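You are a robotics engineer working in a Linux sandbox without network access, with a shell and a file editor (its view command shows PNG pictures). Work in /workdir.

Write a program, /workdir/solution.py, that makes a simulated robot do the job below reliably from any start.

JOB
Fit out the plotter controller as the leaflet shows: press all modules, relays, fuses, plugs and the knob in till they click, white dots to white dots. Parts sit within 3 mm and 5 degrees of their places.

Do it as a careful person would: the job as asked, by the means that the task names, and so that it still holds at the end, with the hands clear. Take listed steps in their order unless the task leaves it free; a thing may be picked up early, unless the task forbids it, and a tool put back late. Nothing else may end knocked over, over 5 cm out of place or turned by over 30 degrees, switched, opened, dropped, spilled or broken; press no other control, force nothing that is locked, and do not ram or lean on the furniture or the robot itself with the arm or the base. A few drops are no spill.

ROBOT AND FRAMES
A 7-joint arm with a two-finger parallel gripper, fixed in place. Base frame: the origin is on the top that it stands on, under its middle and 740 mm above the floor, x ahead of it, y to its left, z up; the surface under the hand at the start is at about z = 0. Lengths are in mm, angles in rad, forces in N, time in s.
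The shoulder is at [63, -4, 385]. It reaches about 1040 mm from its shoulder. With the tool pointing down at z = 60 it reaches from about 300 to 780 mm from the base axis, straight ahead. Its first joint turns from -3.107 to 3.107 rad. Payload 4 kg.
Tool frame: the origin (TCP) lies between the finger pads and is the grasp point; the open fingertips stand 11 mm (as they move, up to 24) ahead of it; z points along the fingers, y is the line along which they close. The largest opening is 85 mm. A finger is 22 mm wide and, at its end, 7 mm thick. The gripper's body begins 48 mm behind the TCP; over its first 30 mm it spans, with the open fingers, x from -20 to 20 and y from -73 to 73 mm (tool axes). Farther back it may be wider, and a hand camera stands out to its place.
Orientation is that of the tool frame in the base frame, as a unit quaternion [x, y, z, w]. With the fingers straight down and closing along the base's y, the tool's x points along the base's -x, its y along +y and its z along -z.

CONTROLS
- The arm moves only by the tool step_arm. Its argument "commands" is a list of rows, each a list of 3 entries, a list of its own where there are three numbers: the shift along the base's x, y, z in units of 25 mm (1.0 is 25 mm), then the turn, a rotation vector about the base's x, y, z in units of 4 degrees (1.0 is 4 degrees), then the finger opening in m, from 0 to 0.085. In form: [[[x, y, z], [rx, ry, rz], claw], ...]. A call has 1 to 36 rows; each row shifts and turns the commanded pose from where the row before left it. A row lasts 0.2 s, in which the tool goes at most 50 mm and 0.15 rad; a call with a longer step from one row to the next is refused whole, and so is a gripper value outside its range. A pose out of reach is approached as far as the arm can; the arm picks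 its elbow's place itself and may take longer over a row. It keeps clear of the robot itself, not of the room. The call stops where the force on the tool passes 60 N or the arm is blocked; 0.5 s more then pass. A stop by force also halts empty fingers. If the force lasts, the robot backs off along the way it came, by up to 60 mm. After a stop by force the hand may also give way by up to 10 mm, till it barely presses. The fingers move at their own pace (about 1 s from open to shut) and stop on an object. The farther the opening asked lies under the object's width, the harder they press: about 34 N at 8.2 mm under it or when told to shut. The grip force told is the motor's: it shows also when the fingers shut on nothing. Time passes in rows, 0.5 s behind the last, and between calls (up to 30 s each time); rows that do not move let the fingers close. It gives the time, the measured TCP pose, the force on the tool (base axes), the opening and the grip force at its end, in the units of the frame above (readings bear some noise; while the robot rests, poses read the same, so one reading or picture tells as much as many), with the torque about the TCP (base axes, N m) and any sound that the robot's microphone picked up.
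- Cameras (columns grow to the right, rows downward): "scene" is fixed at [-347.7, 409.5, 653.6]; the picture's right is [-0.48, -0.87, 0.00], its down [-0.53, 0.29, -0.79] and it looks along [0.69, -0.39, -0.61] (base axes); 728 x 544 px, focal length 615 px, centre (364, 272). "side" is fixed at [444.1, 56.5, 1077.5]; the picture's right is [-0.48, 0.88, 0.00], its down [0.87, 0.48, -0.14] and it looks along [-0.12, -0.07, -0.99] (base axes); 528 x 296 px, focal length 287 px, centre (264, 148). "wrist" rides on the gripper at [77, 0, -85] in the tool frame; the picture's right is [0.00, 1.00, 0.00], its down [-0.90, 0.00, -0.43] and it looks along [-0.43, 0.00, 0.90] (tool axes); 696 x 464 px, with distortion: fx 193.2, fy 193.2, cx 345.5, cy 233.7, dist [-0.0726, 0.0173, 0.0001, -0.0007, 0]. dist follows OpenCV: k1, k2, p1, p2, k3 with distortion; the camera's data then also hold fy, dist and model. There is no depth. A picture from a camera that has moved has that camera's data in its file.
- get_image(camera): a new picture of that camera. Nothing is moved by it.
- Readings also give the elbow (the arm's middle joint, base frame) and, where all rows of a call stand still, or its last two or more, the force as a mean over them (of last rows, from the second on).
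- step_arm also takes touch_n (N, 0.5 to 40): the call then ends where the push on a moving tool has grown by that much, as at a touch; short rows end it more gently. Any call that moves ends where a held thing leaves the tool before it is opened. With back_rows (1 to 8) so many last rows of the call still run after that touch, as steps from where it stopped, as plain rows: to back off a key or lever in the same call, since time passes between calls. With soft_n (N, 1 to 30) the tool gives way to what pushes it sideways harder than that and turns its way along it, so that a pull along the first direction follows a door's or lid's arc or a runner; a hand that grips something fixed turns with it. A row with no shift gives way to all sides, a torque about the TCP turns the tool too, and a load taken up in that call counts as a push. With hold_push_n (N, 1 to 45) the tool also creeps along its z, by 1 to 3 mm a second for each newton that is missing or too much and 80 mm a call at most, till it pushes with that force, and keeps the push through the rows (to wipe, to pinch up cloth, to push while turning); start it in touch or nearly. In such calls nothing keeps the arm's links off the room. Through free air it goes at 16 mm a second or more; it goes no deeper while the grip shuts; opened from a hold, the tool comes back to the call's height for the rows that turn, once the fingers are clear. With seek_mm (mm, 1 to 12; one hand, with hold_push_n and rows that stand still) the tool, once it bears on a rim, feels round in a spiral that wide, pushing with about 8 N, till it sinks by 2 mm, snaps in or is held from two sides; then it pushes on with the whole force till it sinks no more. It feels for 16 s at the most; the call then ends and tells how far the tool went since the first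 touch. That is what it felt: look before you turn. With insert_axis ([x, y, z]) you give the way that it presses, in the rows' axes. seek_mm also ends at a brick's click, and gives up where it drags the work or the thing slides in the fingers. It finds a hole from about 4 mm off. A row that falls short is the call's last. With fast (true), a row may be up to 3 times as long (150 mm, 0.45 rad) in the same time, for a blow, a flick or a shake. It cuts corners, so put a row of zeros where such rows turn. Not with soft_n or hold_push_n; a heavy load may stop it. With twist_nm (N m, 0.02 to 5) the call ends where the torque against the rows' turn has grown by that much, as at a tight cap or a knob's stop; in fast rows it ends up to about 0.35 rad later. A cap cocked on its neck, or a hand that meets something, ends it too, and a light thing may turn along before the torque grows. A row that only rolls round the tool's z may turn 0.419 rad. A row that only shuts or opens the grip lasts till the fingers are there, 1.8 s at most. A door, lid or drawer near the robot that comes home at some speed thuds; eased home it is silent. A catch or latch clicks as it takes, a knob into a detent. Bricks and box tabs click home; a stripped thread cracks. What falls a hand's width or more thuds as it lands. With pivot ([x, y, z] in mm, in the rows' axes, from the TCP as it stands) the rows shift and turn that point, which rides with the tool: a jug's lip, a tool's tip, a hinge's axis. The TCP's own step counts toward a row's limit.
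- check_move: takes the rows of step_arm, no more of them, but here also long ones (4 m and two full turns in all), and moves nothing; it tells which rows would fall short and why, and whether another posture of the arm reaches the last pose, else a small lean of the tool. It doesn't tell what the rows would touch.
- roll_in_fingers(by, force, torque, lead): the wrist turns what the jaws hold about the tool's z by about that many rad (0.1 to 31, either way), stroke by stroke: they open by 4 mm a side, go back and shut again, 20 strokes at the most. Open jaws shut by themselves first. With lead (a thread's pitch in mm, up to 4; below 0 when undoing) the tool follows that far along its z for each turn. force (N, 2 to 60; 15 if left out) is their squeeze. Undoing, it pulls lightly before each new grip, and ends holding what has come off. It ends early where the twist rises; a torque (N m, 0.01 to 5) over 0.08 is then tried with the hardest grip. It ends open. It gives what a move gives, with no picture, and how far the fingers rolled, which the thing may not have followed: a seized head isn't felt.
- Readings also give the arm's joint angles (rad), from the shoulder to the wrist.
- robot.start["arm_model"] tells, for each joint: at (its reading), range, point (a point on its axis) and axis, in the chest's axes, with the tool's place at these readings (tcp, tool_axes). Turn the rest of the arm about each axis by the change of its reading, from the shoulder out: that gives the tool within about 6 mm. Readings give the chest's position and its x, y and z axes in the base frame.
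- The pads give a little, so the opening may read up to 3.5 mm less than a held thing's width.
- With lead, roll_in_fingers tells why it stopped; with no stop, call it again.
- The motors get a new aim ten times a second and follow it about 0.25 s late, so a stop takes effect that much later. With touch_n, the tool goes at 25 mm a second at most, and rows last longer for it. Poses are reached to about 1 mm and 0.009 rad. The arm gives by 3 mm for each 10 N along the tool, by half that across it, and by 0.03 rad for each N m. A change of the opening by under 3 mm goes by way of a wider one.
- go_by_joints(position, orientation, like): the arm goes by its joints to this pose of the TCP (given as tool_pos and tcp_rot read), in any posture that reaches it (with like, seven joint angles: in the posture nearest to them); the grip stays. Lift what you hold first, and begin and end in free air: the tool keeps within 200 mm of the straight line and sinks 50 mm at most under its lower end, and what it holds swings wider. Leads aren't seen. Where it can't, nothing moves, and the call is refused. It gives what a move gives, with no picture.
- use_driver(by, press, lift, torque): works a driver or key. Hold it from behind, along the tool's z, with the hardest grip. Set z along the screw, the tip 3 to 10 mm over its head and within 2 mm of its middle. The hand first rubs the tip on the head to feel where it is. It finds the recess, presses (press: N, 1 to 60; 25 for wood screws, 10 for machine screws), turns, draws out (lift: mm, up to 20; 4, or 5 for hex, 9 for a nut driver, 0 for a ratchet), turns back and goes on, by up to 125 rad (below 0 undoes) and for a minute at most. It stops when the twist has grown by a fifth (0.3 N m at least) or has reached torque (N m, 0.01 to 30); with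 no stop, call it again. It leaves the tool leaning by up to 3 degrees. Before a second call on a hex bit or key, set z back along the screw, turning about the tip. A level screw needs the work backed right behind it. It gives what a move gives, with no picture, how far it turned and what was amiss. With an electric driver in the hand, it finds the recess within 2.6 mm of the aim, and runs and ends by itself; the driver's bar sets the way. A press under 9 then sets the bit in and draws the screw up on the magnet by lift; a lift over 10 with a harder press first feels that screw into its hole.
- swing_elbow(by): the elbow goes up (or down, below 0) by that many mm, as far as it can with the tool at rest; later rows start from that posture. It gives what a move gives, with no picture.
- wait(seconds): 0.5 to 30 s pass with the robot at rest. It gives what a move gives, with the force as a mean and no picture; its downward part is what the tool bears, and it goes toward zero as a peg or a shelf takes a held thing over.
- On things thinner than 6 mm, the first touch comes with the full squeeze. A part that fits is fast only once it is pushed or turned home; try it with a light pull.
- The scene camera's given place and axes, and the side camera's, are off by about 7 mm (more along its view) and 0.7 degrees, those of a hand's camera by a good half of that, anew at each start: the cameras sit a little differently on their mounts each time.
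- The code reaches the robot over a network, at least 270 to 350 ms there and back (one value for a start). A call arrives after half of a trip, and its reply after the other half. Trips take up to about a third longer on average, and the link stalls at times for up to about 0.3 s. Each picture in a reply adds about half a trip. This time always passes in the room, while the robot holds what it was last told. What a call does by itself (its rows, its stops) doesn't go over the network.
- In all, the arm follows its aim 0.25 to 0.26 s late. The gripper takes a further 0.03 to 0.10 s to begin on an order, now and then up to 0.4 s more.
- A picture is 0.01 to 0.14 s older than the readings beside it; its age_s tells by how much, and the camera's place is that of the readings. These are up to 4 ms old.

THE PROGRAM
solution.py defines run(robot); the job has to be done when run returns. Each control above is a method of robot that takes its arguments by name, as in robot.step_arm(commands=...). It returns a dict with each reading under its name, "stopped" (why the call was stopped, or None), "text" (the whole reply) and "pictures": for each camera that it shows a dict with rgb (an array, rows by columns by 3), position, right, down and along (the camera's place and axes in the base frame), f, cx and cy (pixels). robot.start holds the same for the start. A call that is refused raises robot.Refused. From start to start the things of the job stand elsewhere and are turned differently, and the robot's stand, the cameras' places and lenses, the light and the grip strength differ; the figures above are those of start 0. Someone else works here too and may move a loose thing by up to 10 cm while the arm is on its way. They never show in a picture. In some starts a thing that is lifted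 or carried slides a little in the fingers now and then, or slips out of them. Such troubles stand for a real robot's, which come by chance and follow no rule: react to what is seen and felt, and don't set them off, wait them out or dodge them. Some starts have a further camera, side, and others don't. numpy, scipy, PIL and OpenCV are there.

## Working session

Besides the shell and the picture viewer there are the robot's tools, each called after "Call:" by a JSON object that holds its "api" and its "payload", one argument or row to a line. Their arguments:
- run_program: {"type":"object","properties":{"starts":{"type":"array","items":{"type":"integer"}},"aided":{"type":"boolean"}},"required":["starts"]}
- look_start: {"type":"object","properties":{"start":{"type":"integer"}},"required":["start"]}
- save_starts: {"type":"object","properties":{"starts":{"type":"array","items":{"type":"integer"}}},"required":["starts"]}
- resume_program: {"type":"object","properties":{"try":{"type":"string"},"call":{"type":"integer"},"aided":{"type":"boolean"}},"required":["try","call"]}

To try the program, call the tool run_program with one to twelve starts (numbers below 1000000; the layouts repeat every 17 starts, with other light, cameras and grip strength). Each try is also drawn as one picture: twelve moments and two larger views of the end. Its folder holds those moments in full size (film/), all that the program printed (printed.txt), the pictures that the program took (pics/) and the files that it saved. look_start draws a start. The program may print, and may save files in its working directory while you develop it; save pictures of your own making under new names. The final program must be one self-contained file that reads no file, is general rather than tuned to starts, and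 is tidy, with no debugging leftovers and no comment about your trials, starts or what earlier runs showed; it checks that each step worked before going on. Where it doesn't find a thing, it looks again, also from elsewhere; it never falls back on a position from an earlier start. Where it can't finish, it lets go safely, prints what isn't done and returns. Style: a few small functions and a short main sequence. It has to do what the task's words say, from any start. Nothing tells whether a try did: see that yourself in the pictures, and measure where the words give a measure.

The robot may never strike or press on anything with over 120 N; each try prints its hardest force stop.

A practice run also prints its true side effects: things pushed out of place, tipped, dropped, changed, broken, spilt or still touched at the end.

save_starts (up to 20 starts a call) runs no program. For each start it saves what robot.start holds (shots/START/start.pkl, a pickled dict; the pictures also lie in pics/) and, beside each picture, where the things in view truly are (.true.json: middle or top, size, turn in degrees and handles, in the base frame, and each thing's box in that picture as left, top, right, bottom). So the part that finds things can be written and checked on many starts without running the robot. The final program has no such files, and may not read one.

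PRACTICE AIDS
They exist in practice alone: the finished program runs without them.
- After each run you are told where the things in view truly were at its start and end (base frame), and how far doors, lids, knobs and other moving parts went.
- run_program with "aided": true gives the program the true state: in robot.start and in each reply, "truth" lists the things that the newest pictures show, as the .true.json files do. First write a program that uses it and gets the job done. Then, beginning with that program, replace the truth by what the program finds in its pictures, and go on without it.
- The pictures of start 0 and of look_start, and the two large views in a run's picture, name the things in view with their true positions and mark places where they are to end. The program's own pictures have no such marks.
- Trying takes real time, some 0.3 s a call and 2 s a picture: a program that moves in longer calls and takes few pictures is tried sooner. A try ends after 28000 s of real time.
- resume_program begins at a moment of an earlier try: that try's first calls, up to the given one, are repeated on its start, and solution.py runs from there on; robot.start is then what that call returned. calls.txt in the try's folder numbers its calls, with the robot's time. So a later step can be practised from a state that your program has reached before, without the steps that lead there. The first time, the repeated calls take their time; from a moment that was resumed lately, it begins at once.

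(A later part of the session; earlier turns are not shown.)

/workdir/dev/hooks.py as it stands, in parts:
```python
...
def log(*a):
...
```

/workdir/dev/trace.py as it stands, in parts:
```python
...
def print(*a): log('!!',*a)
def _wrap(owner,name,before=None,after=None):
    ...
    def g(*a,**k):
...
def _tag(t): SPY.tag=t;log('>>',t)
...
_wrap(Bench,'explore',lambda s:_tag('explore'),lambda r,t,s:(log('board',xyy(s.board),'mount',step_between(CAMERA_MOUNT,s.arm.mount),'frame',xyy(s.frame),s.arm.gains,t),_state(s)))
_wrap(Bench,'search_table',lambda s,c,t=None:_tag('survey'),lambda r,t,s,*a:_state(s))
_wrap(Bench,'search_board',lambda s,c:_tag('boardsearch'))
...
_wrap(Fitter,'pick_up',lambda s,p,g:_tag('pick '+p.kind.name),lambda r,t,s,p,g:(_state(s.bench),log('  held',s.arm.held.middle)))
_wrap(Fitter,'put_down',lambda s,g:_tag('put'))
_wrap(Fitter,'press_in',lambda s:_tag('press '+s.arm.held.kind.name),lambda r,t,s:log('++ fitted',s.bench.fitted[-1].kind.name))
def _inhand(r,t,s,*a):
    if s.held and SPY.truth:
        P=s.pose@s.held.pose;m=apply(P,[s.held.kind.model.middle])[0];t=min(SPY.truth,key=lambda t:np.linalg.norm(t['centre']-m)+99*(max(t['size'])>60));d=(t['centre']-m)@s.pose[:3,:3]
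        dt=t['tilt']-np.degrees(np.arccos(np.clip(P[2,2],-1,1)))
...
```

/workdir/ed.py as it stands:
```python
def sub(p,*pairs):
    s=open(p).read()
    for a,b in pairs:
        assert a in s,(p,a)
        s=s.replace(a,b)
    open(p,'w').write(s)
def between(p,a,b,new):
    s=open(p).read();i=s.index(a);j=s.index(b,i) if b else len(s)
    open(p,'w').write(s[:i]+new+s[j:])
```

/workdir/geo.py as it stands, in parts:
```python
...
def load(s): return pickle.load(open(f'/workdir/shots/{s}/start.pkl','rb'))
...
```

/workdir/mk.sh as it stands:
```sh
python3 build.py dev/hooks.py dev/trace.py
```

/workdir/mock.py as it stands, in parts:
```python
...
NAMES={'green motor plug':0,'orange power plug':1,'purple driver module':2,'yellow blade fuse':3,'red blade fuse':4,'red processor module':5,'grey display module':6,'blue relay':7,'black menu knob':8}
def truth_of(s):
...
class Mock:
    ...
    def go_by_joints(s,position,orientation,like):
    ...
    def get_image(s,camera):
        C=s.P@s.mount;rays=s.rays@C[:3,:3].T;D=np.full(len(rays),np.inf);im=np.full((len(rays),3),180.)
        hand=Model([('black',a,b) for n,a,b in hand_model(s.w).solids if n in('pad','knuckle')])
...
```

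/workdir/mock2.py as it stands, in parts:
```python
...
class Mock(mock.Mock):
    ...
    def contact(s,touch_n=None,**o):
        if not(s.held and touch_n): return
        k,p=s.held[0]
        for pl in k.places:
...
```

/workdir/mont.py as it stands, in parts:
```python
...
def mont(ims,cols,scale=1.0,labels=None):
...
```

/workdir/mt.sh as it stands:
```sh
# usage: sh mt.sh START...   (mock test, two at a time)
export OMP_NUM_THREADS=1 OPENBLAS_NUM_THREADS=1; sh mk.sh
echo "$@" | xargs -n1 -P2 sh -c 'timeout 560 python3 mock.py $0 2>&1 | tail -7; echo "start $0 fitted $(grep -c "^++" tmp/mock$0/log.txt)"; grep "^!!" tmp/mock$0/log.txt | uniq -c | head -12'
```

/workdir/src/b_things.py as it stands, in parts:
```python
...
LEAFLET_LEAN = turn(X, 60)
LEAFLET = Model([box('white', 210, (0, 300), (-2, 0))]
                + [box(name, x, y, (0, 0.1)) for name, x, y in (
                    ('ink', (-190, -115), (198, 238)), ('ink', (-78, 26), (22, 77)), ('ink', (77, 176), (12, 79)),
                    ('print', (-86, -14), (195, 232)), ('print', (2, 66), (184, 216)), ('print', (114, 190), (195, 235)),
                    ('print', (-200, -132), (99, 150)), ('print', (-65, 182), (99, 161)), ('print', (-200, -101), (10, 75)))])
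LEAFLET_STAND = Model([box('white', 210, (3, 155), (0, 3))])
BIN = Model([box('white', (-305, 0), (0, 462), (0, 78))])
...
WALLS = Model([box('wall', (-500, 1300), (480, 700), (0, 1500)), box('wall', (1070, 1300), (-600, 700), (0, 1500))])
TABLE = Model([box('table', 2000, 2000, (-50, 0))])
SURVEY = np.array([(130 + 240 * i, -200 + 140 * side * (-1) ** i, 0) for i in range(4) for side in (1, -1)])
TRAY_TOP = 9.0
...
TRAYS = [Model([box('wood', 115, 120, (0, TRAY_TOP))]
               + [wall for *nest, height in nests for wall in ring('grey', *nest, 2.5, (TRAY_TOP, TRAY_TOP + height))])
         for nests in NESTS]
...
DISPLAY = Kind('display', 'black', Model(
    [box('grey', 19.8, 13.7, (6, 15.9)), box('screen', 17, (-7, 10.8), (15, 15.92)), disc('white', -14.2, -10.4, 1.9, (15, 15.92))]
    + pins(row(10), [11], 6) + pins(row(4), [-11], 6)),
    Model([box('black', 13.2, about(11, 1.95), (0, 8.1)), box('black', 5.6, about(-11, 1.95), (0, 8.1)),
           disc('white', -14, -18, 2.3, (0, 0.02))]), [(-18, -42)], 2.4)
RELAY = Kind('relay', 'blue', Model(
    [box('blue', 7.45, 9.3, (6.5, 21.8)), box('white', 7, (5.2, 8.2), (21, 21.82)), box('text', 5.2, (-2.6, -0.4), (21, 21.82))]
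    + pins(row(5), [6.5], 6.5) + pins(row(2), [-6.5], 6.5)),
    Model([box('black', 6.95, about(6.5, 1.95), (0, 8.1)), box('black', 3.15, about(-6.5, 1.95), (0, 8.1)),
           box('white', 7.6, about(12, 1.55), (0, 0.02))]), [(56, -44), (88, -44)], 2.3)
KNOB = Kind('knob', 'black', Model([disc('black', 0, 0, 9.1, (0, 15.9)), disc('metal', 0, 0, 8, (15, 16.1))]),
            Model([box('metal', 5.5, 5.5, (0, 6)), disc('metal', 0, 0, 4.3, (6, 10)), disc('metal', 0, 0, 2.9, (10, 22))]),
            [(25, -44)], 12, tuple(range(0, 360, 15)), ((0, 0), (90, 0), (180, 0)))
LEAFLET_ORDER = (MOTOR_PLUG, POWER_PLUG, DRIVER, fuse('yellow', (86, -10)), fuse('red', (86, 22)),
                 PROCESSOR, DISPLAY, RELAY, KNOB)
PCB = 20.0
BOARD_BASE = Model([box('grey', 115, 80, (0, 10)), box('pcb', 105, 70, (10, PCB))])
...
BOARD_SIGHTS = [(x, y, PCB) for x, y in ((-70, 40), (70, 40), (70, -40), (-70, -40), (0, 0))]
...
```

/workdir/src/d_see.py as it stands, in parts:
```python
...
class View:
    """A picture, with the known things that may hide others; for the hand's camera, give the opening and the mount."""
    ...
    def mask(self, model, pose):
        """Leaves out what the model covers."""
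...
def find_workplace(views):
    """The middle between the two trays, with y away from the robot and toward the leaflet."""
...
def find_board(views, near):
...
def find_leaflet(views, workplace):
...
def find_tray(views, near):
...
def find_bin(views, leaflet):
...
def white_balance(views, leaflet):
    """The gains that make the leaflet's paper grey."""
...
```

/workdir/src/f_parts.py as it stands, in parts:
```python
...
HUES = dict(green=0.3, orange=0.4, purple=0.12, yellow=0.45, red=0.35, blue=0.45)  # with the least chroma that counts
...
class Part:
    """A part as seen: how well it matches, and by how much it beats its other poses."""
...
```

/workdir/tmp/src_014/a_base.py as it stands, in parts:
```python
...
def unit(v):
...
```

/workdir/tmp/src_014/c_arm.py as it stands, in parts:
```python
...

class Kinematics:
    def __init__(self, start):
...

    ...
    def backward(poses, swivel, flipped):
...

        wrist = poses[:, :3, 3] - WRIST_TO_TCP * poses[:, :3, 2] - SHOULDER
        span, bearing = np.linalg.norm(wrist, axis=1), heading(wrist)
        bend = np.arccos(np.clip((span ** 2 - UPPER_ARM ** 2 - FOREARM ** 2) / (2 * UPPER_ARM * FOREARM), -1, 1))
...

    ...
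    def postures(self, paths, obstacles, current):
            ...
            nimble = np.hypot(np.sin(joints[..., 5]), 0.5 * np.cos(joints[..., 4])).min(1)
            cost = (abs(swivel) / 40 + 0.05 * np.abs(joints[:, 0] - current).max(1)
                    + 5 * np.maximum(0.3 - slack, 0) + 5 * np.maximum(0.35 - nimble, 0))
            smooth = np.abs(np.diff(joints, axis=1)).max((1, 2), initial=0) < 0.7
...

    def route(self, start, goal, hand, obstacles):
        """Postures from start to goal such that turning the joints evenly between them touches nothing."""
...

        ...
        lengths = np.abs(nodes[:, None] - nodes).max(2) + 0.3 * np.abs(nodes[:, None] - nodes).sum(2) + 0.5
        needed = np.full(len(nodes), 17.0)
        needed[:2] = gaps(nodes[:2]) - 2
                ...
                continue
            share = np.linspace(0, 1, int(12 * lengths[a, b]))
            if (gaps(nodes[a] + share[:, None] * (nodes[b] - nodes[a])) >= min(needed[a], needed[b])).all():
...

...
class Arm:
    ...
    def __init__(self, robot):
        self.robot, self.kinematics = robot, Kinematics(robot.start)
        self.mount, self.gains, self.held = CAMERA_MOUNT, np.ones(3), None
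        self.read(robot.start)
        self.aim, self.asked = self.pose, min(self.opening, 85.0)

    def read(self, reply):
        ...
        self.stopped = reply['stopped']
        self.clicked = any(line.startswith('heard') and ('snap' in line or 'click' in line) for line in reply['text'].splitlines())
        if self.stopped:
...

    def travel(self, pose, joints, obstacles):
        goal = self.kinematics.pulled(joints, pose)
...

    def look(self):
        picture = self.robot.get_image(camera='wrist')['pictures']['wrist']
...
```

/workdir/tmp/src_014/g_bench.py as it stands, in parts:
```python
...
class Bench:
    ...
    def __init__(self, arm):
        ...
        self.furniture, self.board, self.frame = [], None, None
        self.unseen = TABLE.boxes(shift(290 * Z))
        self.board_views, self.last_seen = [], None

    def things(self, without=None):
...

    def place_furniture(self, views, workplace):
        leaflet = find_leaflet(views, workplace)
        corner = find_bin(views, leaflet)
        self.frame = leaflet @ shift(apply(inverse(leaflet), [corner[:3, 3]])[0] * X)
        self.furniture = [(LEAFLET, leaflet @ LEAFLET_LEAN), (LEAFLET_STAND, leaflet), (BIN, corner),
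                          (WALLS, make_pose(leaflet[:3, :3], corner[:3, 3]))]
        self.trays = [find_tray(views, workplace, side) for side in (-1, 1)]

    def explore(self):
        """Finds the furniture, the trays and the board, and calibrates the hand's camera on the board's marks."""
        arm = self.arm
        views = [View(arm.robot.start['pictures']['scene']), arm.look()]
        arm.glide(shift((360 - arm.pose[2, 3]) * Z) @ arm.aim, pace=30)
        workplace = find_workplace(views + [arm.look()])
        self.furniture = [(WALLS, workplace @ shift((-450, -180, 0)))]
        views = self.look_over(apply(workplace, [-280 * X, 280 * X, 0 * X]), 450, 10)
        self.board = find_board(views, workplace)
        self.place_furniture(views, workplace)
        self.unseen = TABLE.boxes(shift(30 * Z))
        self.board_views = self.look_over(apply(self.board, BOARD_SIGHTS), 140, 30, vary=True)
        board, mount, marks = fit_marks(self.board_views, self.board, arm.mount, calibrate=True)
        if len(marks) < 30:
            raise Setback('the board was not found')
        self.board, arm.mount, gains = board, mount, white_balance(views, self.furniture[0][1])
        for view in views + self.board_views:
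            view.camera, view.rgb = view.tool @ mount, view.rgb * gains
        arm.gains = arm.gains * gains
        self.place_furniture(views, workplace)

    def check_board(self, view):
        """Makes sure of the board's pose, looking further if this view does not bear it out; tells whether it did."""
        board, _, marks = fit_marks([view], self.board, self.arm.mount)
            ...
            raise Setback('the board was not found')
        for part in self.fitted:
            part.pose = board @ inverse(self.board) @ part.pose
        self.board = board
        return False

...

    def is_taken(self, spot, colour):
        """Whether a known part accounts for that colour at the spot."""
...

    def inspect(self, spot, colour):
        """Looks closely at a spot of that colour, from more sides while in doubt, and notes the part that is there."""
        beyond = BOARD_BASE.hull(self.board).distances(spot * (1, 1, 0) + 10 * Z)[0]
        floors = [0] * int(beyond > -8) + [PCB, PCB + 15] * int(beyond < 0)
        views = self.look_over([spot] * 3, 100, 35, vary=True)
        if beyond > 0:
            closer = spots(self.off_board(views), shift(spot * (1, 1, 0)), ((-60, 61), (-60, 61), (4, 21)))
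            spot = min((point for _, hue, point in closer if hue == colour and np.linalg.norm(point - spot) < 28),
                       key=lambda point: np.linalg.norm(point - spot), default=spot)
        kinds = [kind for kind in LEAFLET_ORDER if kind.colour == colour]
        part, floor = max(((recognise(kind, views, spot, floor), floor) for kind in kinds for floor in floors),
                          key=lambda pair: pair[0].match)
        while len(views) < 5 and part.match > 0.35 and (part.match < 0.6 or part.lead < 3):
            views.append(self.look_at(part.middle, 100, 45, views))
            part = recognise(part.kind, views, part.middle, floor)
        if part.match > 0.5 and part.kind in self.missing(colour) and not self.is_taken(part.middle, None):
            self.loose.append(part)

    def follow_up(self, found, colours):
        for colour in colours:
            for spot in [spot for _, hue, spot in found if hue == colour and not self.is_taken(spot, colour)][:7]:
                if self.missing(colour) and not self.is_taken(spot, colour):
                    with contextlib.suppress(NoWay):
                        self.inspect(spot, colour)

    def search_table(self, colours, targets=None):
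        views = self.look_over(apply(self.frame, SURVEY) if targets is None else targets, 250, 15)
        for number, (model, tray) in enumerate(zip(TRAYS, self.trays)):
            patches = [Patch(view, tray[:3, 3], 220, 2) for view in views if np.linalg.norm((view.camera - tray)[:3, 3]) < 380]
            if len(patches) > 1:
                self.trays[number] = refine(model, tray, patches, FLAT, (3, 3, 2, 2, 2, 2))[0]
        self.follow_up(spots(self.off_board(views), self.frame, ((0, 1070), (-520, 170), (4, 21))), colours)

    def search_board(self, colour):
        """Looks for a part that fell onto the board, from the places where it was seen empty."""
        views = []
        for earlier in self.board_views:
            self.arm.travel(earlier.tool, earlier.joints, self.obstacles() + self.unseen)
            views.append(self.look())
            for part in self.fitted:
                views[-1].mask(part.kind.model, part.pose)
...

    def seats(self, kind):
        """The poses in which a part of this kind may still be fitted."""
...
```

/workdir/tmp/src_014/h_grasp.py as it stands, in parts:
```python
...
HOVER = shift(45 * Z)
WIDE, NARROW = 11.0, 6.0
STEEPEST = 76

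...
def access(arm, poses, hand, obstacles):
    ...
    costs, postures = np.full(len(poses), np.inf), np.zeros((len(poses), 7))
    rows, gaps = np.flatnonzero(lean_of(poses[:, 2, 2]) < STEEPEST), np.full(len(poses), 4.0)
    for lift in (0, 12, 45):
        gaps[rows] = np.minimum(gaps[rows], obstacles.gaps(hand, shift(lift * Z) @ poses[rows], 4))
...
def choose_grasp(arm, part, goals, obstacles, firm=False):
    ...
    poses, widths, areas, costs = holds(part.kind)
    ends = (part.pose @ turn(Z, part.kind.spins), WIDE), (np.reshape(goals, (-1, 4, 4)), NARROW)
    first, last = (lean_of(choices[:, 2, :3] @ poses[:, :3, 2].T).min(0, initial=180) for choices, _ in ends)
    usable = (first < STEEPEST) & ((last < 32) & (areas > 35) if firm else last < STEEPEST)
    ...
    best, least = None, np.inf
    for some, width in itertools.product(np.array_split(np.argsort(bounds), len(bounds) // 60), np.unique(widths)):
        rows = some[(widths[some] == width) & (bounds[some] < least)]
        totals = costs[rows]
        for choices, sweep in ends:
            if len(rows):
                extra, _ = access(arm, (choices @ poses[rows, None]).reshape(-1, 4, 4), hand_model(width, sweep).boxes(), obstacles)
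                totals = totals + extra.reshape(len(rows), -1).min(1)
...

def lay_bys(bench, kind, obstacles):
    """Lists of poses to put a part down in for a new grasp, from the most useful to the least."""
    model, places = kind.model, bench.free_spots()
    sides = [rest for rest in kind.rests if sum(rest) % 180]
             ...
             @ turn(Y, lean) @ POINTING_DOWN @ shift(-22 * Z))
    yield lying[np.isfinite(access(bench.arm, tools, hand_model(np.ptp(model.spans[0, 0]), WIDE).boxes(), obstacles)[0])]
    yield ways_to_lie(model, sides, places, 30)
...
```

```bash
cd /workdir; export OMP_NUM_THREADS=1 OPENBLAS_NUM_THREADS=1; cat > e.py <<'E'
from ed import *
p='src/c_arm.py'
sub(p,('''            cost = (abs(swivel) / 40 + 0.05 * np.abs(joints[:, 0] - current).max(1)
''','''            cost = (abs(swivel) / 40 + 0.05 * np.abs(joints[:, 0] - current).max(1) + 3 * np.maximum(np.abs(joints[:, 0, 4]) - 1.8, 0)
'''))
between(p,'    def route(','        needed = np.full','''    def waypoints(self, start, goal):
        """The start, the goal, and postures that may be of use on the way."""
        nodes = [start, goal]
        line = np.linspace(start, goal, 5)
        poses = self.forward(line)[0]
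        for joints, pose in zip(line[::4], poses[::4]):
            outward = unit((pose[:3, 3] - SHOULDER) * (1, 1, 0))
            for by in (40 * Z, 110 * Z, 260 * Z, -90 * pose[:3, 2], 70 * outward, 120 * (outward + Z), 120 * (Z - outward)):
                nodes.append(self.pulled(joints, shift(by) @ pose))
            nodes += [np.r_[np.radians(heading(outward)), 0.1, 0, 1.5, other[4:]] for other in (start, goal)]
        nodes += [np.r_[0.7 * joints[0], joints[1:]] for joints in nodes]
        poses[:, :3, 3] = np.linspace(poses[0, :3, 3], poses[-1, :3, 3], 5) + 25 * Z
        return np.array(nodes + [self.pulled(joints, pose) for joints, pose in zip(line[1:-1], poses[1:-1])])

    def route(self, start, goal, hand, obstacles):
        """Postures from start to goal such that turning the joints evenly between them touches nothing."""
        def gaps(joints):
            poses, places = self.forward(joints)
            return np.minimum(obstacles.gaps(hand, poses, 18), self.link_gaps(places, obstacles) + 8)

        nodes = self.waypoints(start, goal)
        tools = self.forward(np.linspace(nodes[:, None], nodes, 3).reshape(-1, 7))[0][:, :3, 3].reshape(3, len(nodes), -1, 3)
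        lengths = 0.3 + np.linalg.norm(nodes[:, None] - nodes, axis=2) + np.linalg.norm(np.diff(tools, axis=0), axis=3).sum(0) / 120
''')
sub(p,("int(12 * lengths[a, b])","int(9 * lengths[a, b])"),
('''        self.mount, self.gains, self.held = CAMERA_MOUNT, np.ones(3), None
''','''        self.mount, self.gains, self.held, self.clicks = CAMERA_MOUNT, np.ones(3), None, 0
'''),
("self.clicked = any(line","self.clicks += sum(line"))
between(p,'    def travel(','    def look(','''    def swing(self, joints):
        """Turns the joints evenly to these angles; if that is refused, leads the tool the same way and returns False."""
        count = int(min(12 * np.abs(joints - self.joints).sum() + 2, 37))
        way = self.kinematics.forward(np.linspace(self.joints, joints, count))[0]
        self.aim = way[-1]
        try:
            self.read(self.robot.go_by_joints(position=self.aim[:3, 3].tolist(), like=joints.tolist(),
                                              orientation=Rotation.from_matrix(self.aim[:3, :3]).as_quat().tolist()))
            return True
        except self.robot.Refused:
            with contextlib.suppress(self.robot.Refused):
                self.send([step_between(*pair) for pair in itertools.pairwise(way)], touch_n=10)
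            self.aim = self.pose
            return False

    def travel(self, pose, joints, obstacles):
        """Goes round the obstacles to the pose, in about that posture."""
        goal = self.kinematics.pulled(joints, pose)
        for _ in range(3):
            for joints in self.kinematics.route(self.joints, goal, self.hand(), obstacles):
                before = self.joints
                arrived = self.swing(joints)
                if self.stopped or np.linalg.norm(self.force) > 8:
                    self.swing(before)
                    raise NoWay('the arm met something on its way')
                if not arrived:
                    break
            else:
                return
        raise NoWay('the robot refuses to go there')

''')

p='src/g_bench.py'
between(p,'    def place_furniture','    def check_board','''    def place_furniture(self, views, workplace):
        leaflet = find_leaflet(views, workplace)
        corner = find_bin(views, leaflet)
        self.frame = leaflet @ shift(apply(inverse(leaflet), [corner[:3, 3]])[0] * X)
        self.furniture = [(LEAFLET, leaflet @ LEAFLET_LEAN), (LEAFLET_STAND, leaflet), (BIN, corner),
                          (WALLS, make_pose(leaflet[:3, :3], corner[:3, 3]))]
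        self.trays = [find_tray(views, workplace @ shift(262 * side * X)) for side in (-1, 1)]

    def explore(self):
        """Finds the furniture, the trays and the board, and calibrates the hand's camera on the board's marks."""
        arm = self.arm
        first = [View(arm.robot.get_image(camera='scene')['pictures']['scene']), arm.look()]
        arm.glide(shift((360 - arm.pose[2, 3]) * Z) @ arm.aim, pace=30)
        workplace = find_workplace(first + [arm.look()])
        self.furniture = [(WALLS, workplace @ shift((-450, -180, 0)))]
        views = self.look_over(apply(workplace, [-280 * X, 280 * X, 0 * X]), 450, 10)
        workplace = find_workplace(first[:1] + views)
        self.board = find_board(views, workplace)
        self.place_furniture(views, workplace)
        self.unseen = TABLE.boxes(shift(30 * Z))
        self.board_views = self.look_over(apply(self.board, BOARD_SIGHTS), 140, 30, vary=True)
        board, mount, marks = fit_marks(self.board_views, self.board, arm.mount, calibrate=True)
        if len(marks) < 30:
            raise Setback('the board was not found')
        self.board, arm.mount, gains = board, mount, white_balance(views, self.furniture[0][1])
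        for view in views + self.board_views:
            view.camera, view.rgb = view.tool @ mount, view.rgb * gains
        arm.gains = arm.gains * gains
        self.place_furniture(views, workplace)

''')
sub(p,('''        for part in self.fitted:
            part.pose = board @ inverse(self.board) @ part.pose
        self.board = board
''','''        move, self.board = board @ inverse(self.board), board
        for part in self.fitted:
            part.pose = move @ part.pose
        for view in self.board_views:
            view.tool, view.camera = move @ view.tool, move @ view.camera
'''))
between(p,'    def inspect','    def seats','''    def inspect(self, spot, colour):
        """The part that best explains a spot of that colour, looked at closely and, while in doubt, from more sides."""
        beyond = BOARD_BASE.hull(self.board).distances(spot * (1, 1, 0) + 10 * Z)[0]
        floors = [0] * int(beyond > -8) + [PCB, PCB + 15] * int(beyond < 0)
        views = self.look_over([spot] * 3, 100, 35, vary=True)
        if beyond > 0:
            closer = spots(self.off_board(views), shift(spot * (1, 1, 0)), ((-60, 61), (-60, 61), (4, 21)))
            spot = min((point for _, hue, point in closer if hue == colour and np.linalg.norm(point - spot) < 28),
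                       key=lambda point: np.linalg.norm(point - spot), default=spot)
        kinds = [kind for kind in LEAFLET_ORDER if kind.colour == colour]
        part, floor = max(((recognise(kind, views, spot, floor), floor) for kind in kinds for floor in floors),
                          key=lambda pair: pair[0].match)
        with contextlib.suppress(NoWay):
            while len(views) < 5 and part.match > 0.3 and not part.sure:
                views.append(self.look_at(part.middle, 100, 45, views))
                part = recognise(part.kind, views, part.middle, floor)
        return part

    def note(self, part):
        """Adds the part to the loose ones, if it is one that is missing and there is room for it where it seems to be."""
        gap = self.obstacles(margin=0).gaps(part.kind.model.boxes(), part.pose[None], 1)[0]
        if part.kind in self.missing(part.kind.colour) and not self.is_taken(part.middle, None) and (
                part.match > 0.68 or part.match > 0.38 and gap > -2.5):
            self.loose.append(part)

    def follow_up(self, found, colours):
        """Inspects the spots until no part of these colours is missing; doubtful finds count last."""
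        for colour in colours:
            doubtful = []
            for spot in [spot for _, hue, spot in found if hue == colour and not self.is_taken(spot, colour)][:8]:
                if self.missing(colour) and not self.is_taken(spot, colour):
                    with contextlib.suppress(NoWay):
                        part = self.inspect(spot, colour)
                        (self.note if part.sure else doubtful.append)(part)
            for part in sorted(doubtful, key=lambda part: -part.match):
                self.note(part)

    def search_table(self, colours):
        views = self.look_over(apply(self.frame, SURVEY + np.random.uniform(-50, 50, 3) * (1, 1, 0)), 250, 15)
        for number, model in enumerate(TRAYS):
            tray = find_tray(views, self.trays[number])
            nearest = sorted(views, key=lambda view: np.linalg.norm((view.camera - tray)[:3, 3]))[:4]
            self.trays[number] = refine(model, tray, [Patch(view, tray[:3, 3], 220, 2) for view in nearest], FLAT, (2,) * 6)[0]
        self.follow_up(spots(self.off_board(views), self.frame, ((0, 1070), (-570, 170), (4, 21))), colours)

    def search_near(self, colour, point):
        frame = shift(point * (1, 1, 0))
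        views = self.look_over(apply(frame, [60 * X, 60 * Y, -40 * (X + Y)]), 220, 15)
        self.follow_up(spots(self.off_board(views), frame, ((-170, 171), (-170, 171), (4, 21))), [colour])

    def search_board(self, colour):
        """Looks for a part that fell onto the board, from the places where it was seen empty."""
        views, before = [], []
        self.check_board(self.look_at(self.board[:3, 3], 170, 20))
        for earlier in self.board_views:
            with contextlib.suppress(NoWay):
                self.arm.travel(earlier.tool, earlier.joints, self.obstacles() + self.unseen)
                views, before = views + [self.look()], before + [earlier]
        for view, part in itertools.product(views, self.fitted):
            view.mask(part.kind.model, part.pose)
        if views:
            self.follow_up(spots(views, self.board, ((-140, 141), (-105, 106), (12, 45)), before), [colour])

    def search(self, kind):
        """Looks for a part that is not accounted for: where one was last seen, on the board, then everywhere."""
        self.arm.set_fingers(85)
        if self.last_seen is not None:
            self.search_near(kind.colour, self.last_seen)
        if kind in self.missing(kind.colour):
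            self.search_board(kind.colour)
        if kind in self.missing(kind.colour):
            self.search_table([kind.colour])

''')

p='src/h_grasp.py'
sub(p,("WIDE, NARROW = 11.0, 6.0\n","SWEEP = 7.0\n"),
('''    ends = (part.pose @ turn(Z, part.kind.spins), WIDE), (np.reshape(goals, (-1, 4, 4)), NARROW)
''','''    ends = part.pose @ turn(Z, part.kind.spins), np.reshape(goals, (-1, 4, 4))
'''),("for choices, _ in ends)","for choices in ends)"),("for choices, sweep in ends:","for choices in ends:"),
("hand_model(width, sweep).boxes(), obstacles)","hand_model(width, SWEEP).boxes(), obstacles)"),("WIDE).boxes()","SWEEP).boxes()"),
("bench.free_spots()","free_spots(bench, obstacles)"),
('def lay_bys','''def openness(points, obstacles):
    """How easily the hand gets at things that lie at these points, which are all on one level."""
    near, tall = (obstacles.above(level).distances(points).min(1) for level in (points[0, 2] + 1, 50))
    return np.minimum(near, 60) + np.minimum(tall, 200) / 5 - np.abs(np.hypot(*(points - SHOULDER)[:, :2].T) - 480) / 6


def free_spots(bench, obstacles):
    """Two open places on the table or a tray, where the hand can lean any way."""
    areas = [apply(bench.frame, grid(range(60, 1000, 15), range(-460, 0, 15), [0]))]
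    areas += [apply(tray, grid(range(-85, 86, 15), range(-90, 91, 15), [TRAY_TOP])) for tray in bench.trays]
    points = np.concatenate(areas)
    scores = np.concatenate([openness(area, obstacles) for area in areas]) - np.linalg.norm(points - bench.arm.pose[:3, 3], axis=1) / 40
    best = points[scores.argmax()]
    return [best, points[(scores - 100 * (np.linalg.norm(points - best, axis=1) < 150)).argmax()]]


def lay_bys'''))
open(p,'a').write('''

def ways_out(part, obstacles):
    """The shifts by which the part can slide along its floor, those that lead furthest into the open first."""
    solids = part.kind.model.boxes(part.pose)
    foot = np.r_[part.middle[:2], min((0, TRAY_TOP, PCB), key=lambda level: abs(heights(solids.poses, solids.halves)[0].min() - level))]
    shifts = np.arange(0, 91, 3)[:, None, None] * turn(Z, np.arange(0, 360, 10))[:, :3, 0]
    gaps = obstacles.above(foot[2] + 1).gaps(solids, shift(shifts.reshape(-1, 3)), 1.5).reshape(shifts.shape[:2])
    borne = obstacles.distances(foot - Z + shifts + 6 * unit(shifts)).min(2) < 0
    borne[0] = True
    shifts = shifts[2:][np.logical_and.accumulate((gaps > gaps[0] - 0.3) & borne)[2:]]
    return shifts[np.argsort(-openness(foot + shifts, obstacles) + np.random.uniform(0, 3, len(shifts)))] if len(shifts) else []


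def choose_drag(arm, part, obstacles):
    """Poses of the shut hand with a fingertip on top of the part, and the shift by which they can drag it."""
    model, hand = part.kind.model, hand_model(0).boxes()
    middle, up = model.spans[0].mean(1), part.pose[2, :3]
    top = apply(part.pose, [middle + (50 - model.cast(middle + 50 * up, -up[None])[0][0]) * up])[0]
    yaw, pitch, roll = grid(range(0, 360, 15), range(-60, 61, 15), range(-45, 46, 15)).T
    spins = turn(Z, yaw) @ turn(Y, pitch) @ turn(X, roll) @ POINTING_DOWN
    tools = shift(top) @ spins @ shift(np.sign(spins[:, 2, :3].round(3)) * (11, 7, tip_reach(0)))
    costs, _ = access(arm, tools, hand, obstacles)
    tools = tools[np.argsort(costs)[:min(40, np.isfinite(costs).sum())]]
    for way in ways_out(part, obstacles) if len(tools) else ():
        good = np.isfinite(sum(access(arm, shift(share * way) @ tools, hand, obstacles)[0] for share in (0.35, 0.7, 1)))
        if good.any():
            return tools[good], way
    raise NoWay(f'no way to get at the {part.kind.name}')
''')
E
python3 e.py; cat mkworld.py | head -30
```

```text
# builds tmp/world{n}.pkl for the mock from runs/011 (room) + truth
from ba import *
for s in (0,1,2,5,7,8,12,13):
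    S,B,M=run_cal(11,s);_,T,F,(Lf,N)=pickle.load(open(f'runs/011_start{s}/room.pkl','rb'))
    parts=[(mock.NAMES[t['name']],shift(t['centre'])@turn(Z,t['yaw'])@turn(X,t['tilt'])@shift(-k.model.middle)) for t in mock.truth_of(s) if t['name'] in mock.NAMES for k in [LEAFLET_ORDER[mock.NAMES[t['name']]]]]
    if all(k!=8 for k,_ in parts): parts.append((8,shift({0:(131,241,9),7:(242,306,0),8:(-47,354,9),13:(201,702,9)}.get(s,apply(F,[(400,-400,0)])[0]))))
    parts=[(k,resting(LEAFLET_ORDER[k].model,make_pose(p[:3,:3],np.zeros(3)),np.r_[c[:2],9*any((abs(apply(inverse(t),[c])[0,:2])<(115,120)).all() for t in T)])) for k,p in parts for c in apply(p,[LEAFLET_ORDER[k].model.middle])]
    pickle.dump((B,T,Lf,N,parts),open(f'tmp/world{s}.pkl','wb'))
```

```bash
cd /workdir; export OMP_NUM_THREADS=1 OPENBLAS_NUM_THREADS=1; cat > src/i_job.py <<'E'


# ---------------------------------------------------------------- handling the parts

class Fitter:
    """Picks parts up, puts them down, drags them and presses them in."""

    def __init__(self, bench):
        self.bench, self.arm = bench, bench.arm
        self.grasp, self.taken_from, self.setbacks = None, None, 0

    def hover(self, tools, hand, without=None):
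        """Takes the hand above the handiest of these poses, and returns its index."""
        costs, postures = access(self.arm, tools, hand.boxes(), self.bench.obstacles(without))
        for best in np.argsort(costs)[:min(4, np.isfinite(costs).sum())]:
            with contextlib.suppress(NoWay):
                self.arm.travel(HOVER @ tools[best], postures[best], self.bench.obstacles() + self.bench.unseen)
                return best
        raise NoWay('the place is out of reach')

    def hover_part(self, poses, without=None):
        """The same for poses of the part in its grasp; returns the chosen one."""
        tools = np.reshape(poses, (-1, 4, 4)) @ self.grasp.hold
        return poses[self.hover(tools, hand_model(self.grasp.width, SWEEP), without)]

    def confirm(self, part, pose):
        """Checks from close by that the part still lies there, and returns its pose put right."""
        model = part.kind.model
        patches = [Patch(self.bench.look(), part.middle, model.radius + 8, 0.5)]
        found, _ = refine(model, pose, patches, FLAT[:2], (1.5, 1, 1, 0.7, 0.7, 0.5))
        before, after = (match_of(model, each, patches) for each in (pose, found))
        correction = (found - pose)[:3, 3] * np.clip(4 * (after - before), 0.3, 1)
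        if after < 0.35 or np.linalg.norm(correction) > 3:
            raise Setback(f'the {part.kind.name} is no longer where it was')
        return shift(correction) @ pose

    def pick_up(self, part, grasp):
        arm, model, self.grasp = self.arm, part.kind.model, grasp
        arm.set_fingers(grasp.width + SWEEP + 0.5)
        pose = self.hover_part(part.pose @ turn(Z, part.kind.spins), part)
        self.bench.lose(part)
        arm.glide(shift(25 * Z) @ pose @ grasp.hold, touch_n=6)
        pose = self.taken_from = self.confirm(part, pose)
        arm.settle(pose @ grasp.hold, touch_n=6)
        if np.linalg.norm(step_between(arm.pose, pose @ grasp.hold)[:3]) > 2:
            raise Setback('the fingers met something')
        arm.set_fingers(0)
        miss = apply(inverse(arm.pose) @ pose, [model.middle]) - apply(inverse(grasp.hold), [model.middle])
        if arm.opening < 2.5:
            raise Setback(f'the fingers missed the {part.kind.name}')
        square = part.sure and -3.5 < arm.opening - grasp.width < 2.2
        arm.held = Part(part.kind, shift(miss[0] * (1, 0, 1)) @ inverse(grasp.hold), float(square))
        arm.glide(shift(6 * Z) @ arm.aim, rest=3)
        if arm.force[2] < -2:
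            arm.glide(shift(-6 * Z) @ arm.aim)
            arm.held = None
            raise Setback('the fingers caught something else')
        arm.glide(shift(-6 * Z) @ HOVER @ arm.aim)

    def let_go(self):
        """Opens the fingers if they are shut, and lifts them if they are low."""
        arm = self.arm
        arm.held = None
        if arm.asked == 0 and arm.opening > 1:
            arm.set_fingers(arm.opening + SWEEP - 0.5)
        if arm.pose[2, 3] < 130:
            arm.glide(HOVER @ arm.aim)

    def put_down(self, goals):
        arm, part = self.arm, self.arm.held
        pose = self.hover_part(goals)
        arm.settle(shift(8 * Z) @ pose @ inverse(part.pose), touch_n=6)
        arm.glide(shift(-14 * Z) @ arm.aim, pace=0.8, touch_n=2.5)
        miss = step_between(pose, arm.pose @ part.pose)[:3]
        self.bench.last_seen = pose[:3, 3]
        if part.sure and abs(miss[2]) < 2.5:
            self.bench.loose.append(Part(part.kind, shift(miss * (1, 1, 0)) @ pose))
        self.let_go()

    def drag(self, part):
        """Slides the part toward open space under a fingertip."""
        arm = self.arm
        tools, way = choose_drag(arm, part, self.bench.obstacles(part))
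        arm.set_fingers(0)
        tool = tools[self.hover(tools, hand_model(0), part)]
        self.bench.lose(part)
        arm.settle(shift(6 * Z) @ tool, touch_n=4)
        arm.glide(shift(-8.5 * Z) @ arm.aim, pace=0.8, touch_n=2)
        if arm.stopped:
            arm.glide(shift(-1 * Z) @ arm.aim)
            arm.glide(shift(way) @ arm.aim, pace=2.5, touch_n=8)
        self.let_go()

    def press_in(self):
        arm, bench, part = self.arm, self.bench, self.arm.held
        if not part.sure:
            raise Setback(f'the {part.kind.name} sits askew in the fingers')
        seat = self.hover_part(bench.seats(part.kind))
        if not bench.check_board(bench.look()):
            seat = self.hover_part(bench.seats(part.kind))
        stroke, clicks = part.kind.socket.high[2] - part.kind.seat + 3, arm.clicks
        arm.settle(shift(stroke * Z) @ seat @ inverse(part.pose), touch_n=8)
        arm.glide(shift(-(stroke + 9) * Z) @ arm.aim, pace=1.0, touch_n=20)
        if arm.clicks == clicks:
            arm.glide(shift(4 * Z) @ arm.aim)
            arm.send([np.zeros(6)] * 20, hold_push_n=22, seek_mm=5, insert_axis=[0, 0, -1])
            arm.aim = arm.pose
        if arm.clicks == clicks:
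            raise Setback(f'the {part.kind.name} did not click')
        bench.fitted.append(Part(part.kind, seat))
        self.setbacks = 0
        self.let_go()

    def recover(self):
        """After a setback: gets the hand empty and clear. What it held will be looked at anew."""
        arm, bench = self.arm, self.bench
        bench.last_seen = arm.pose[:3, 3]
        if arm.held:
            arm.held.match = 0
            arm.glide(HOVER @ arm.aim)
            for goals in [*lay_bys(bench, arm.held.kind, bench.obstacles()), [self.taken_from]]:
                with contextlib.suppress(NoWay):
                    return self.put_down(goals)
            arm.glide(shift(-arm.pose[2, 3] * Z) @ arm.aim, touch_n=3)
        self.let_go()

    def advance(self, part):
        """Fits the part or, if no grasp allows that, moves it to where it is easier to take."""
        bench, obstacles = self.bench, self.bench.obstacles(part, 1 + self.setbacks % 3)
        if part.sure and (grasp := choose_grasp(self.arm, part, bench.seats(part.kind), obstacles, firm=True)):
            self.pick_up(part, grasp)
            return self.press_in()
        for goals in lay_bys(bench, part.kind, obstacles):
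            if grasp := choose_grasp(self.arm, part, goals, obstacles):
                self.pick_up(part, grasp)
                return self.put_down(goals)
        self.drag(part)

    def fit_all(self, kind):
        """Fills the sockets of this kind, as far as it can."""
        bench, self.setbacks = self.bench, 0
        for _ in range(10 + 6 * len(kind.places)):
            if not bench.seats(kind) or self.setbacks > 6:
                return
            try:
                if kind in bench.missing(kind.colour):
                    bench.search(kind)
                self.advance(bench.next_part(kind))
            except Setback as setback:
                print(setback)
                self.setbacks += 1
                with contextlib.suppress(Setback):
                    self.recover()


def survey(bench):
    """Finds the workplace and the parts; tells whether it could."""
    for _ in range(3):
        try:
            bench.explore()
            bench.search_table([*HUES, 'black'])
            return True
        except Setback as setback:
            print(setback)
    return False


def run(robot):
    bench = Bench(Arm(robot))
    if survey(bench):
        fitter = Fitter(bench)
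        for kind in LEAFLET_ORDER:
            fitter.fit_all(kind)
    bench.arm.glide(shift(60 * Z) @ bench.arm.aim)
    for kind in LEAFLET_ORDER:
        if lacking := len(kind.places) - sum(part.kind is kind for part in bench.fitted):
            print(f'Not fitted: {lacking} x {kind.name}')
E
cat > e.py <<'E'
from ed import *
sub('src/g_bench.py',('    def is_taken(','''    def next_part(self, kind):
        """The loose part of this kind that was noted last; another time, the others come first."""
        parts = [part for part in self.loose if part.kind is kind]
        if not parts:
            raise Setback(f'no {kind.name} was found')
        self.loose.sort(key=lambda part: part is not parts[-1])
        return parts[-1]

    def lose(self, part):
        """Forgets where the part lies, as it is about to be touched."""
        self.loose.remove(part)
        self.last_seen = part.middle

    def is_taken('''),
("        self.unseen = TABLE.boxes(shift(290 * Z))\n        self.board_views, self.last_seen = [], None\n","        self.board_views, self.last_seen, self.unseen = [], None, None\n"),
("        arm = self.arm\n        first","        arm, self.unseen = self.arm, TABLE.boxes(shift(290 * Z))\n        first"))
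sub('dev/trace.py',("lambda s,c,t=None:_tag('survey')","lambda s,c:_tag('survey')"),
("_wrap(Fitter,'put_down'","""_wrap(Bench,'search_near',lambda s,c,p:_tag(f'near {p}'))
_wrap(Fitter,'drag',lambda s,p:_tag('drag'))
_wrap(None,'choose_drag',None,lambda r,t,*a:log('  drag',r[1],'lean',lean_of(r[0][0,2,2]).round(),t))
_wrap(Fitter,'confirm',None,lambda r,t,s,p,q:log('  confirm',(r-q)[:2,3]))
_wrap(Fitter,'put_down'"""),
("def _inhand(r,t,s,*a):\n","def _inhand(r,t,s,*a):\n    assert _time.time()-_T0<4200,'dev time limit'\n"))
E
python3 e.py; sh mk.sh
cat > mkworld2.py <<'E'
# worlds for the remaining layouts, from start pictures + truth (+ run 014 where it saw the room well)
from viz import *
import mock
for s in map(int,sys.argv[1:]):
    if s in(3,6,9,10):
        b=bench_of(14,s,210);B,T,Lf,N=b.board,b.trays,b.furniture[1][1],b.furniture[2][1];F=b.frame
    else:
        st=pickle.load(open(f'shots/{s}/start.pkl','rb'));V=[View(p,85 if c=='wrist' else None) for c,p in st['pictures'].items()]
        W=find_workplace(V);Lf=find_leaflet(V,W);N=find_bin(V,Lf);T=[find_tray(V,W@shift(262*k*X)) for k in(-1,1)]
        t=[t for t in mock.truth_of(s) if 'board' in t['name']][0];B=flat_pose([*t['centre'][:2],t['yaw']]);F=Lf@shift(apply(inverse(Lf),[N[:3,3]])[0]*X)
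    print(s,xyy(inverse(Lf)@N))
    parts=[(mock.NAMES[t['name']],shift(t['centre'])@turn(Z,t['yaw'])@turn(X,t['tilt'])@shift(-k.model.middle)) for t in mock.truth_of(s) if t['name'] in mock.NAMES for k in [LEAFLET_ORDER[mock.NAMES[t['name']]]]]
    if all(k!=8 for k,_ in parts): parts.append((8,shift({3:(496,-82,0),6:(667,-246,9),9:(275,564,9),10:(168,400,9),4:(613,-254,9)}.get(s,apply(F,[(400,-400,0)])[0]))))
    parts=[(k,resting(LEAFLET_ORDER[k].model,make_pose(p[:3,:3],np.zeros(3)),np.r_[c[:2],9*any((abs(apply(inverse(t),[c])[0,:2])<(115,120)).all() for t in T)])) for k,p in parts for c in apply(p,[LEAFLET_ORDER[k].model.middle])]
    pickle.dump((B,T,Lf,N,parts),open(f'tmp/world{s}.pkl','wb'))
E
(python3 mkworld2.py 3 6 4 11 14 & python3 mkworld2.py 9 10 15 16; wait)
cat >> viz.py <<'E'
def world_bench(s):
    B,T,L,N,parts=pickle.load(open(f'/workdir/tmp/world{s}.pkl','rb'))
    b=Bench(Arm(_R(pickle.load(open(f'/workdir/shots/{s}/start.pkl','rb')))));b.board,b.trays=B,T;b.frame=L@shift(apply(inverse(L),[N[:3,3]])[0]*X)
    b.furniture=[(LEAFLET,L@LEAFLET_LEAN),(LEAFLET_STAND,L),(BIN,N),(WALLS,make_pose(L[:3,:3],N[:3,3]))];b.unseen=TABLE.boxes(shift(30*Z))
    b.loose=[Part(LEAFLET_ORDER[k],p) for k,p in parts];return b
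E
cat > ev2.py <<'E'
# planner only: how each part of each layout gets to its socket. G=fit, 1..3=lay-by list, D=drag, !=no way
from viz import *
def plan(b,p):
    o=''
    for _ in range(7):
        ob=b.obstacles(p);S=b.seats(p.kind)
        def to(g,goals):
            c,_=access(b.arm,np.reshape(goals,(-1,4,4))@g.hold,hand_model(g.width,SWEEP).boxes(),ob);p.pose=goals[c.argmin()]
        if g:=choose_grasp(b.arm,p,S,ob,True): to(g,S);b.loose.remove(p);b.fitted.append(p);return o+'G'
        for i,goals in enumerate(lay_bys(b,p.kind,ob)):
            if g:=choose_grasp(b.arm,p,goals,ob): to(g,goals);o+=str(i+1);break
        else:
            try: t,w=choose_drag(b.arm,p,ob);p.pose=shift(w)@p.pose;o+=f'D{np.linalg.norm(w):.0f}/{lean_of(t[0,2,2]):.0f},'
            except NoWay: return o+'!'
    return o+'!!'
if __name__=='__main__':
  for s in map(int,sys.argv[1:]):
    b=world_bench(s);t=time.time();out=[]
    for k in LEAFLET_ORDER:
        for p in [p for p in b.loose if p.kind is k]:
            m=p.middle.round();o=plan(b,p)
            if o not in('G','1G'): out.append(f'{k.name}{m} {o}')
    print(s,round(time.time()-t),*out,sep=' | ',flush=True)
E
(timeout 450 python3 ev2.py 0 1 2 3 4 5 6 7 8 > tmp/o1 2>&1 & timeout 450 python3 ev2.py 9 10 11 12 13 14 15 16 > tmp/o2 2>&1; wait; cat tmp/o1 tmp/o2)
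```

```text
9 [-404.68 -310.37    0.34]
10 [-406.47 -313.93    0.88]
15 [-589.98 -219.09   10.9 ]
16 [-394.19 -325.35    2.29]
3 [-423.41 -303.98   -0.27]
6 [-396.3  -278.16   -0.28]
4 [-286.31 -295.98    2.58]
11 [-389.13 -318.29    1.77]
14 [-425.64 -311.52   -0.34]
0 | 118 | motor plug[444. -25.   6.] 21G | display[ 54. 307.  12.] D60/30,D90/33,D75/0,G
1 | 12
2 | 36 | yellow fuse[355.  76.  11.] D75/15,1G | red fuse[381. 264.   6.] D63/0,1G | relay[159. 240.   9.] 2G
3 | 24 | motor plug[ 338. -132.    6.] 21G | red fuse[ 114. -170.   11.] D54/21,1G
4 | 43 | motor plug[  81. -408.    6.] 21G | motor plug[  35. -207.    6.] 21G | red fuse[ 129. -397.    2.] D51/0,1G
5 | 68 | motor plug[ 267. -150.    6.] 21G | yellow fuse[187. -93.   2.] D90/33,D90/30,1G | relay[  78. -365.    9.] 2G
6 | 13
7 | 11
8 | 19
9 | 44 | driver[399. 636.  10.] 2G | yellow fuse[184. 285.   2.] D87/0,1G | red fuse[358. 153.  11.] D90/0,1G
10 | 16
11 | 70 | driver[476. 354.  11.] 2G
12 | 67 | red fuse[ 321. -236.    2.] D39/0,1G | processor[ 734. -480.    9.] D57/30,G | relay[ 273. -410.    9.] D81/0,1G
13 | 228 | driver[546. 758.  11.] D51/52,D6/41,D6/41,D6/41,D6/33,D6/41,D12/41,!!
```

```bash
cd /workdir; export OMP_NUM_THREADS=1 OPENBLAS_NUM_THREADS=1; cat > e.py <<'E'
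from ed import *
p='src/h_grasp.py'
sub(p,('''    return np.minimum(near, 60) + np.minimum(tall, 200) / 5 - np.abs(np.hypot(*(points - SHOULDER)[:, :2].T) - 480) / 6
''','''    strain = np.abs(np.hypot(*(points - SHOULDER)[:, :2].T) - 480)
    return np.minimum(near, 60) + np.minimum(tall, 200) / 5 - strain / 6 - 2 * np.maximum(strain - 260, 0)
'''),
('''    rows, gaps = np.flatnonzero(lean_of(poses[:, 2, 2]) < STEEPEST), np.full(len(poses), 4.0)
''','''    span, gaps = np.linalg.norm(wrist_of(poses), axis=1), np.full(len(poses), 4.0)
    rows = np.flatnonzero((lean_of(poses[:, 2, 2]) < STEEPEST) & (span > 250) & (span < UPPER_ARM + FOREARM))
'''),
("len(bounds) // 60), np.unique","60 * np.arange(1, 30) ** 2), np.unique"))
sub('src/c_arm.py',("        wrist = poses[:, :3, 3] - WRIST_TO_TCP * poses[:, :3, 2] - SHOULDER\n","        wrist = wrist_of(poses)\n"),
("class Kinematics:",'''def wrist_of(poses):
    """From the shoulder to the wrist, for each pose of the tool."""
    return poses[:, :3, 3] - WRIST_TO_TCP * poses[:, :3, 2] - SHOULDER


class Kinematics:'''))
E
python3 e.py; sh mk.sh; cat > t5.py <<'E'
from ev2 import *
import cProfile,pstats
b=world_bench(0);p=[p for p in b.loose if p.kind is DISPLAY][0]
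cProfile.run('print(plan(b,p))','tmp/prof');pstats.Stats('tmp/prof').sort_stats('cumtime').print_stats(12)
E
(timeout 500 python3 ev2.py 14 15 16 > tmp/o1 2>&1 & python3 t5.py | cut -c1-140 | grep -v '^$'; timeout 300 python3 ev2.py 13; wait; cat tmp/o1)
```

```text
D60/30,D87/33,D81/0,G
Tue Dec 22 21:20:18 2026    tmp/prof
         978694 function calls in 66.144 seconds
   Ordered by: cumulative time
   List reduced from 222 to 12 due to restriction <12>
   ncalls  tottime  percall  cumtime  percall filename:lineno(function)
        1    0.000    0.000   66.144   66.144 {built-in method builtins.exec}
        1    0.000    0.000   66.144   66.144 <string>:1(<module>)
        1    0.001    0.001   66.144   66.144 /workdir/ev2.py:3(plan)
     1278    3.152    0.002   63.865    0.050 /workdir/lib.py:109(gaps)
      425    0.062    0.000   62.498    0.147 /workdir/lib.py:1231(access)
       16    0.075    0.005   60.724    3.795 /workdir/lib.py:1244(choose_grasp)
     1559   11.377    0.007   57.658    0.037 /workdir/lib.py:102(distances)
    25148   38.906    0.002   38.906    0.002 {method 'reduce' of 'numpy.ufunc' objects}
     4680    0.009    0.000   27.478    0.006 {method 'max' of 'numpy.ndarray' objects}
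        3    0.001    0.000    4.923    1.641 /workdir/lib.py:1312(choose_drag)
13 | 13 | driver[546. 758.  11.] D90/52,G
14 | 38 | yellow fuse[416.  95.   2.] D60/0,1G | red fuse[532. 114.   2.] D24/0,1G
15 | 20 | motor plug[  55. -328.    6.] 2G | motor plug[  79. -382.    6.] 2G | red fuse[ 124. -157.   11.] D75/21,1G
16 | 15 | yellow fuse[ 491. -306.    2.] D87/15,1G | relay[372.   5.   9.] 21G
```

```bash
cd /workdir; export OMP_NUM_THREADS=1 OPENBLAS_NUM_THREADS=1; cat > e.py <<'E'
from ed import *
between('src/a_base.py','        axes, origins = self.poses[:, :3, :3]','    def gaps','''        planes, points = np.float32(inverse(self.poses)).transpose(1, 2, 0), np.float32(points)
        outside = np.array([np.abs(points @ plane[:3] + plane[3]) - half for plane, half in zip(planes, np.float32(self.halves.T))])
        return np.sqrt((np.maximum(outside, 0) ** 2).sum(0)) + np.minimum(outside.max(0), 0)

''')
E
python3 e.py; sh mk.sh; (python3 t5.py | cut -c1-140 | grep -v '^$' | head -12 & sh mt.sh 13; wait)
```

```text
  File "/workdir/solution.py", line 1540, in g
    t=_time.process_time();r=f(*a,**k)
                             ~^^^^^^^^
  File "/workdir/solution.py", line 1044, in explore
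    first = [View(arm.robot.get_image(camera='scene')['pictures']['scene']), arm.look()]
                  ~~~~~~~~~~~~~~~~~~~~~~~~~~~~~~~~~~~~~~~~~~~~~~~^^^^^^^^^
KeyError: 'scene'
start 13 fitted 0
D57/21,D27/33,!
Tue Dec 22 21:21:58 2026    tmp/prof
         827812 function calls in 13.273 seconds
   Ordered by: cumulative time
   List reduced from 208 to 12 due to restriction <12>
   ncalls  tottime  percall  cumtime  percall filename:lineno(function)
        1    0.000    0.000   13.273   13.273 {built-in method builtins.exec}
        1    0.000    0.000   13.273   13.273 <string>:1(<module>)
        1    0.000    0.000   13.273   13.273 /workdir/ev2.py:3(plan)
       15    0.063    0.004   12.078    0.805 /workdir/lib.py:1243(choose_grasp)
     1227    2.222    0.002   11.829    0.010 /workdir/lib.py:108(gaps)
      408    0.044    0.000   11.766    0.029 /workdir/lib.py:1230(access)
```

```bash
cd /workdir; export OMP_NUM_THREADS=1 OPENBLAS_NUM_THREADS=1; python3 - <<'E'
from ed import *
sub('mock.py',("        C=s.P@s.mount;rays","        if camera=='scene': return s.start\n        C=s.P@s.mount;rays"))
sub('mock2.py',("        if not(s.held and touch_n): return\n","""        if not s.held and s.w<1:
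            pads=Model(hand_model(0).solids[:2]).boxes()
            if touch_n==8 and s.dr: s.dr[0][1]=shift((s.P-s.dr[1])[:3,3]*(1,1,0))@s.dr[0][1];s.dr=s.dr[0],s.P
            for part in s.parts if touch_n==2 else ():
                if part[0].model.boxes(part[1]).gaps(pads,s.P[None],1)[0]<0: s.dr=part,s.P;return 'touch'
        if not(s.held and touch_n): return
"""),("    snd=''","    snd='';dr=None"))
E
cat > t5.py <<'E'
from ev2 import *
import ev2
ims=[]
for seed in range(3):
    np.random.seed(seed);b=world_bench(0);b.loose=[p for p in b.loose if p.kind in(DISPLAY,RELAY,KNOB)];p=[p for p in b.loose if p.kind is DISPLAY][0];tr=[]
    def cd(a,p,o): tr.append(p.kind.model.hull(p.pose));print(p.middle,len(ways_out(p,o)));return choose_drag(a,p,o)
    ev2.choose_drag=cd
    print(plan(b,p));ims.append(topview(b,(120,280),200,extra=tr))
cv2.imwrite('tmp/a.png',mont(ims,3))
E
(python3 t5.py & sh mt.sh 13; wait)
```

```text
[ 54.   307.    11.76] 646
[ 84.   358.96  11.76] 177
[148.35 412.96  11.76] 203
D60/30,D84/33,D90/0,G
[ 54.   307.    11.76] 646
[ 84.   358.96  11.76] 177
[150.65 414.88  11.76] 202
D60/30,D87/33,D72/0,G
[ 54.   307.    11.76] 646
[ 82.5  356.36  11.76] 176
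[103.71 381.64  11.76] 7
[110.61 387.43  11.76] 5
[116.39 394.32  11.76] 5
[120.99 398.18  11.76] 2
[124.84 402.78  11.76] 4
D57/21,D33/33,D9/30,D9/30,D6/30,D6/30,D9/30,!!
13 robot time 1573 cpu 279 
start 13 fitted 14
      7 !! no power plug was found
      8 !! no way to get at the driver
      1 !! Not fitted: 1 x power plug
      1 !! Not fitted: 1 x driver
```

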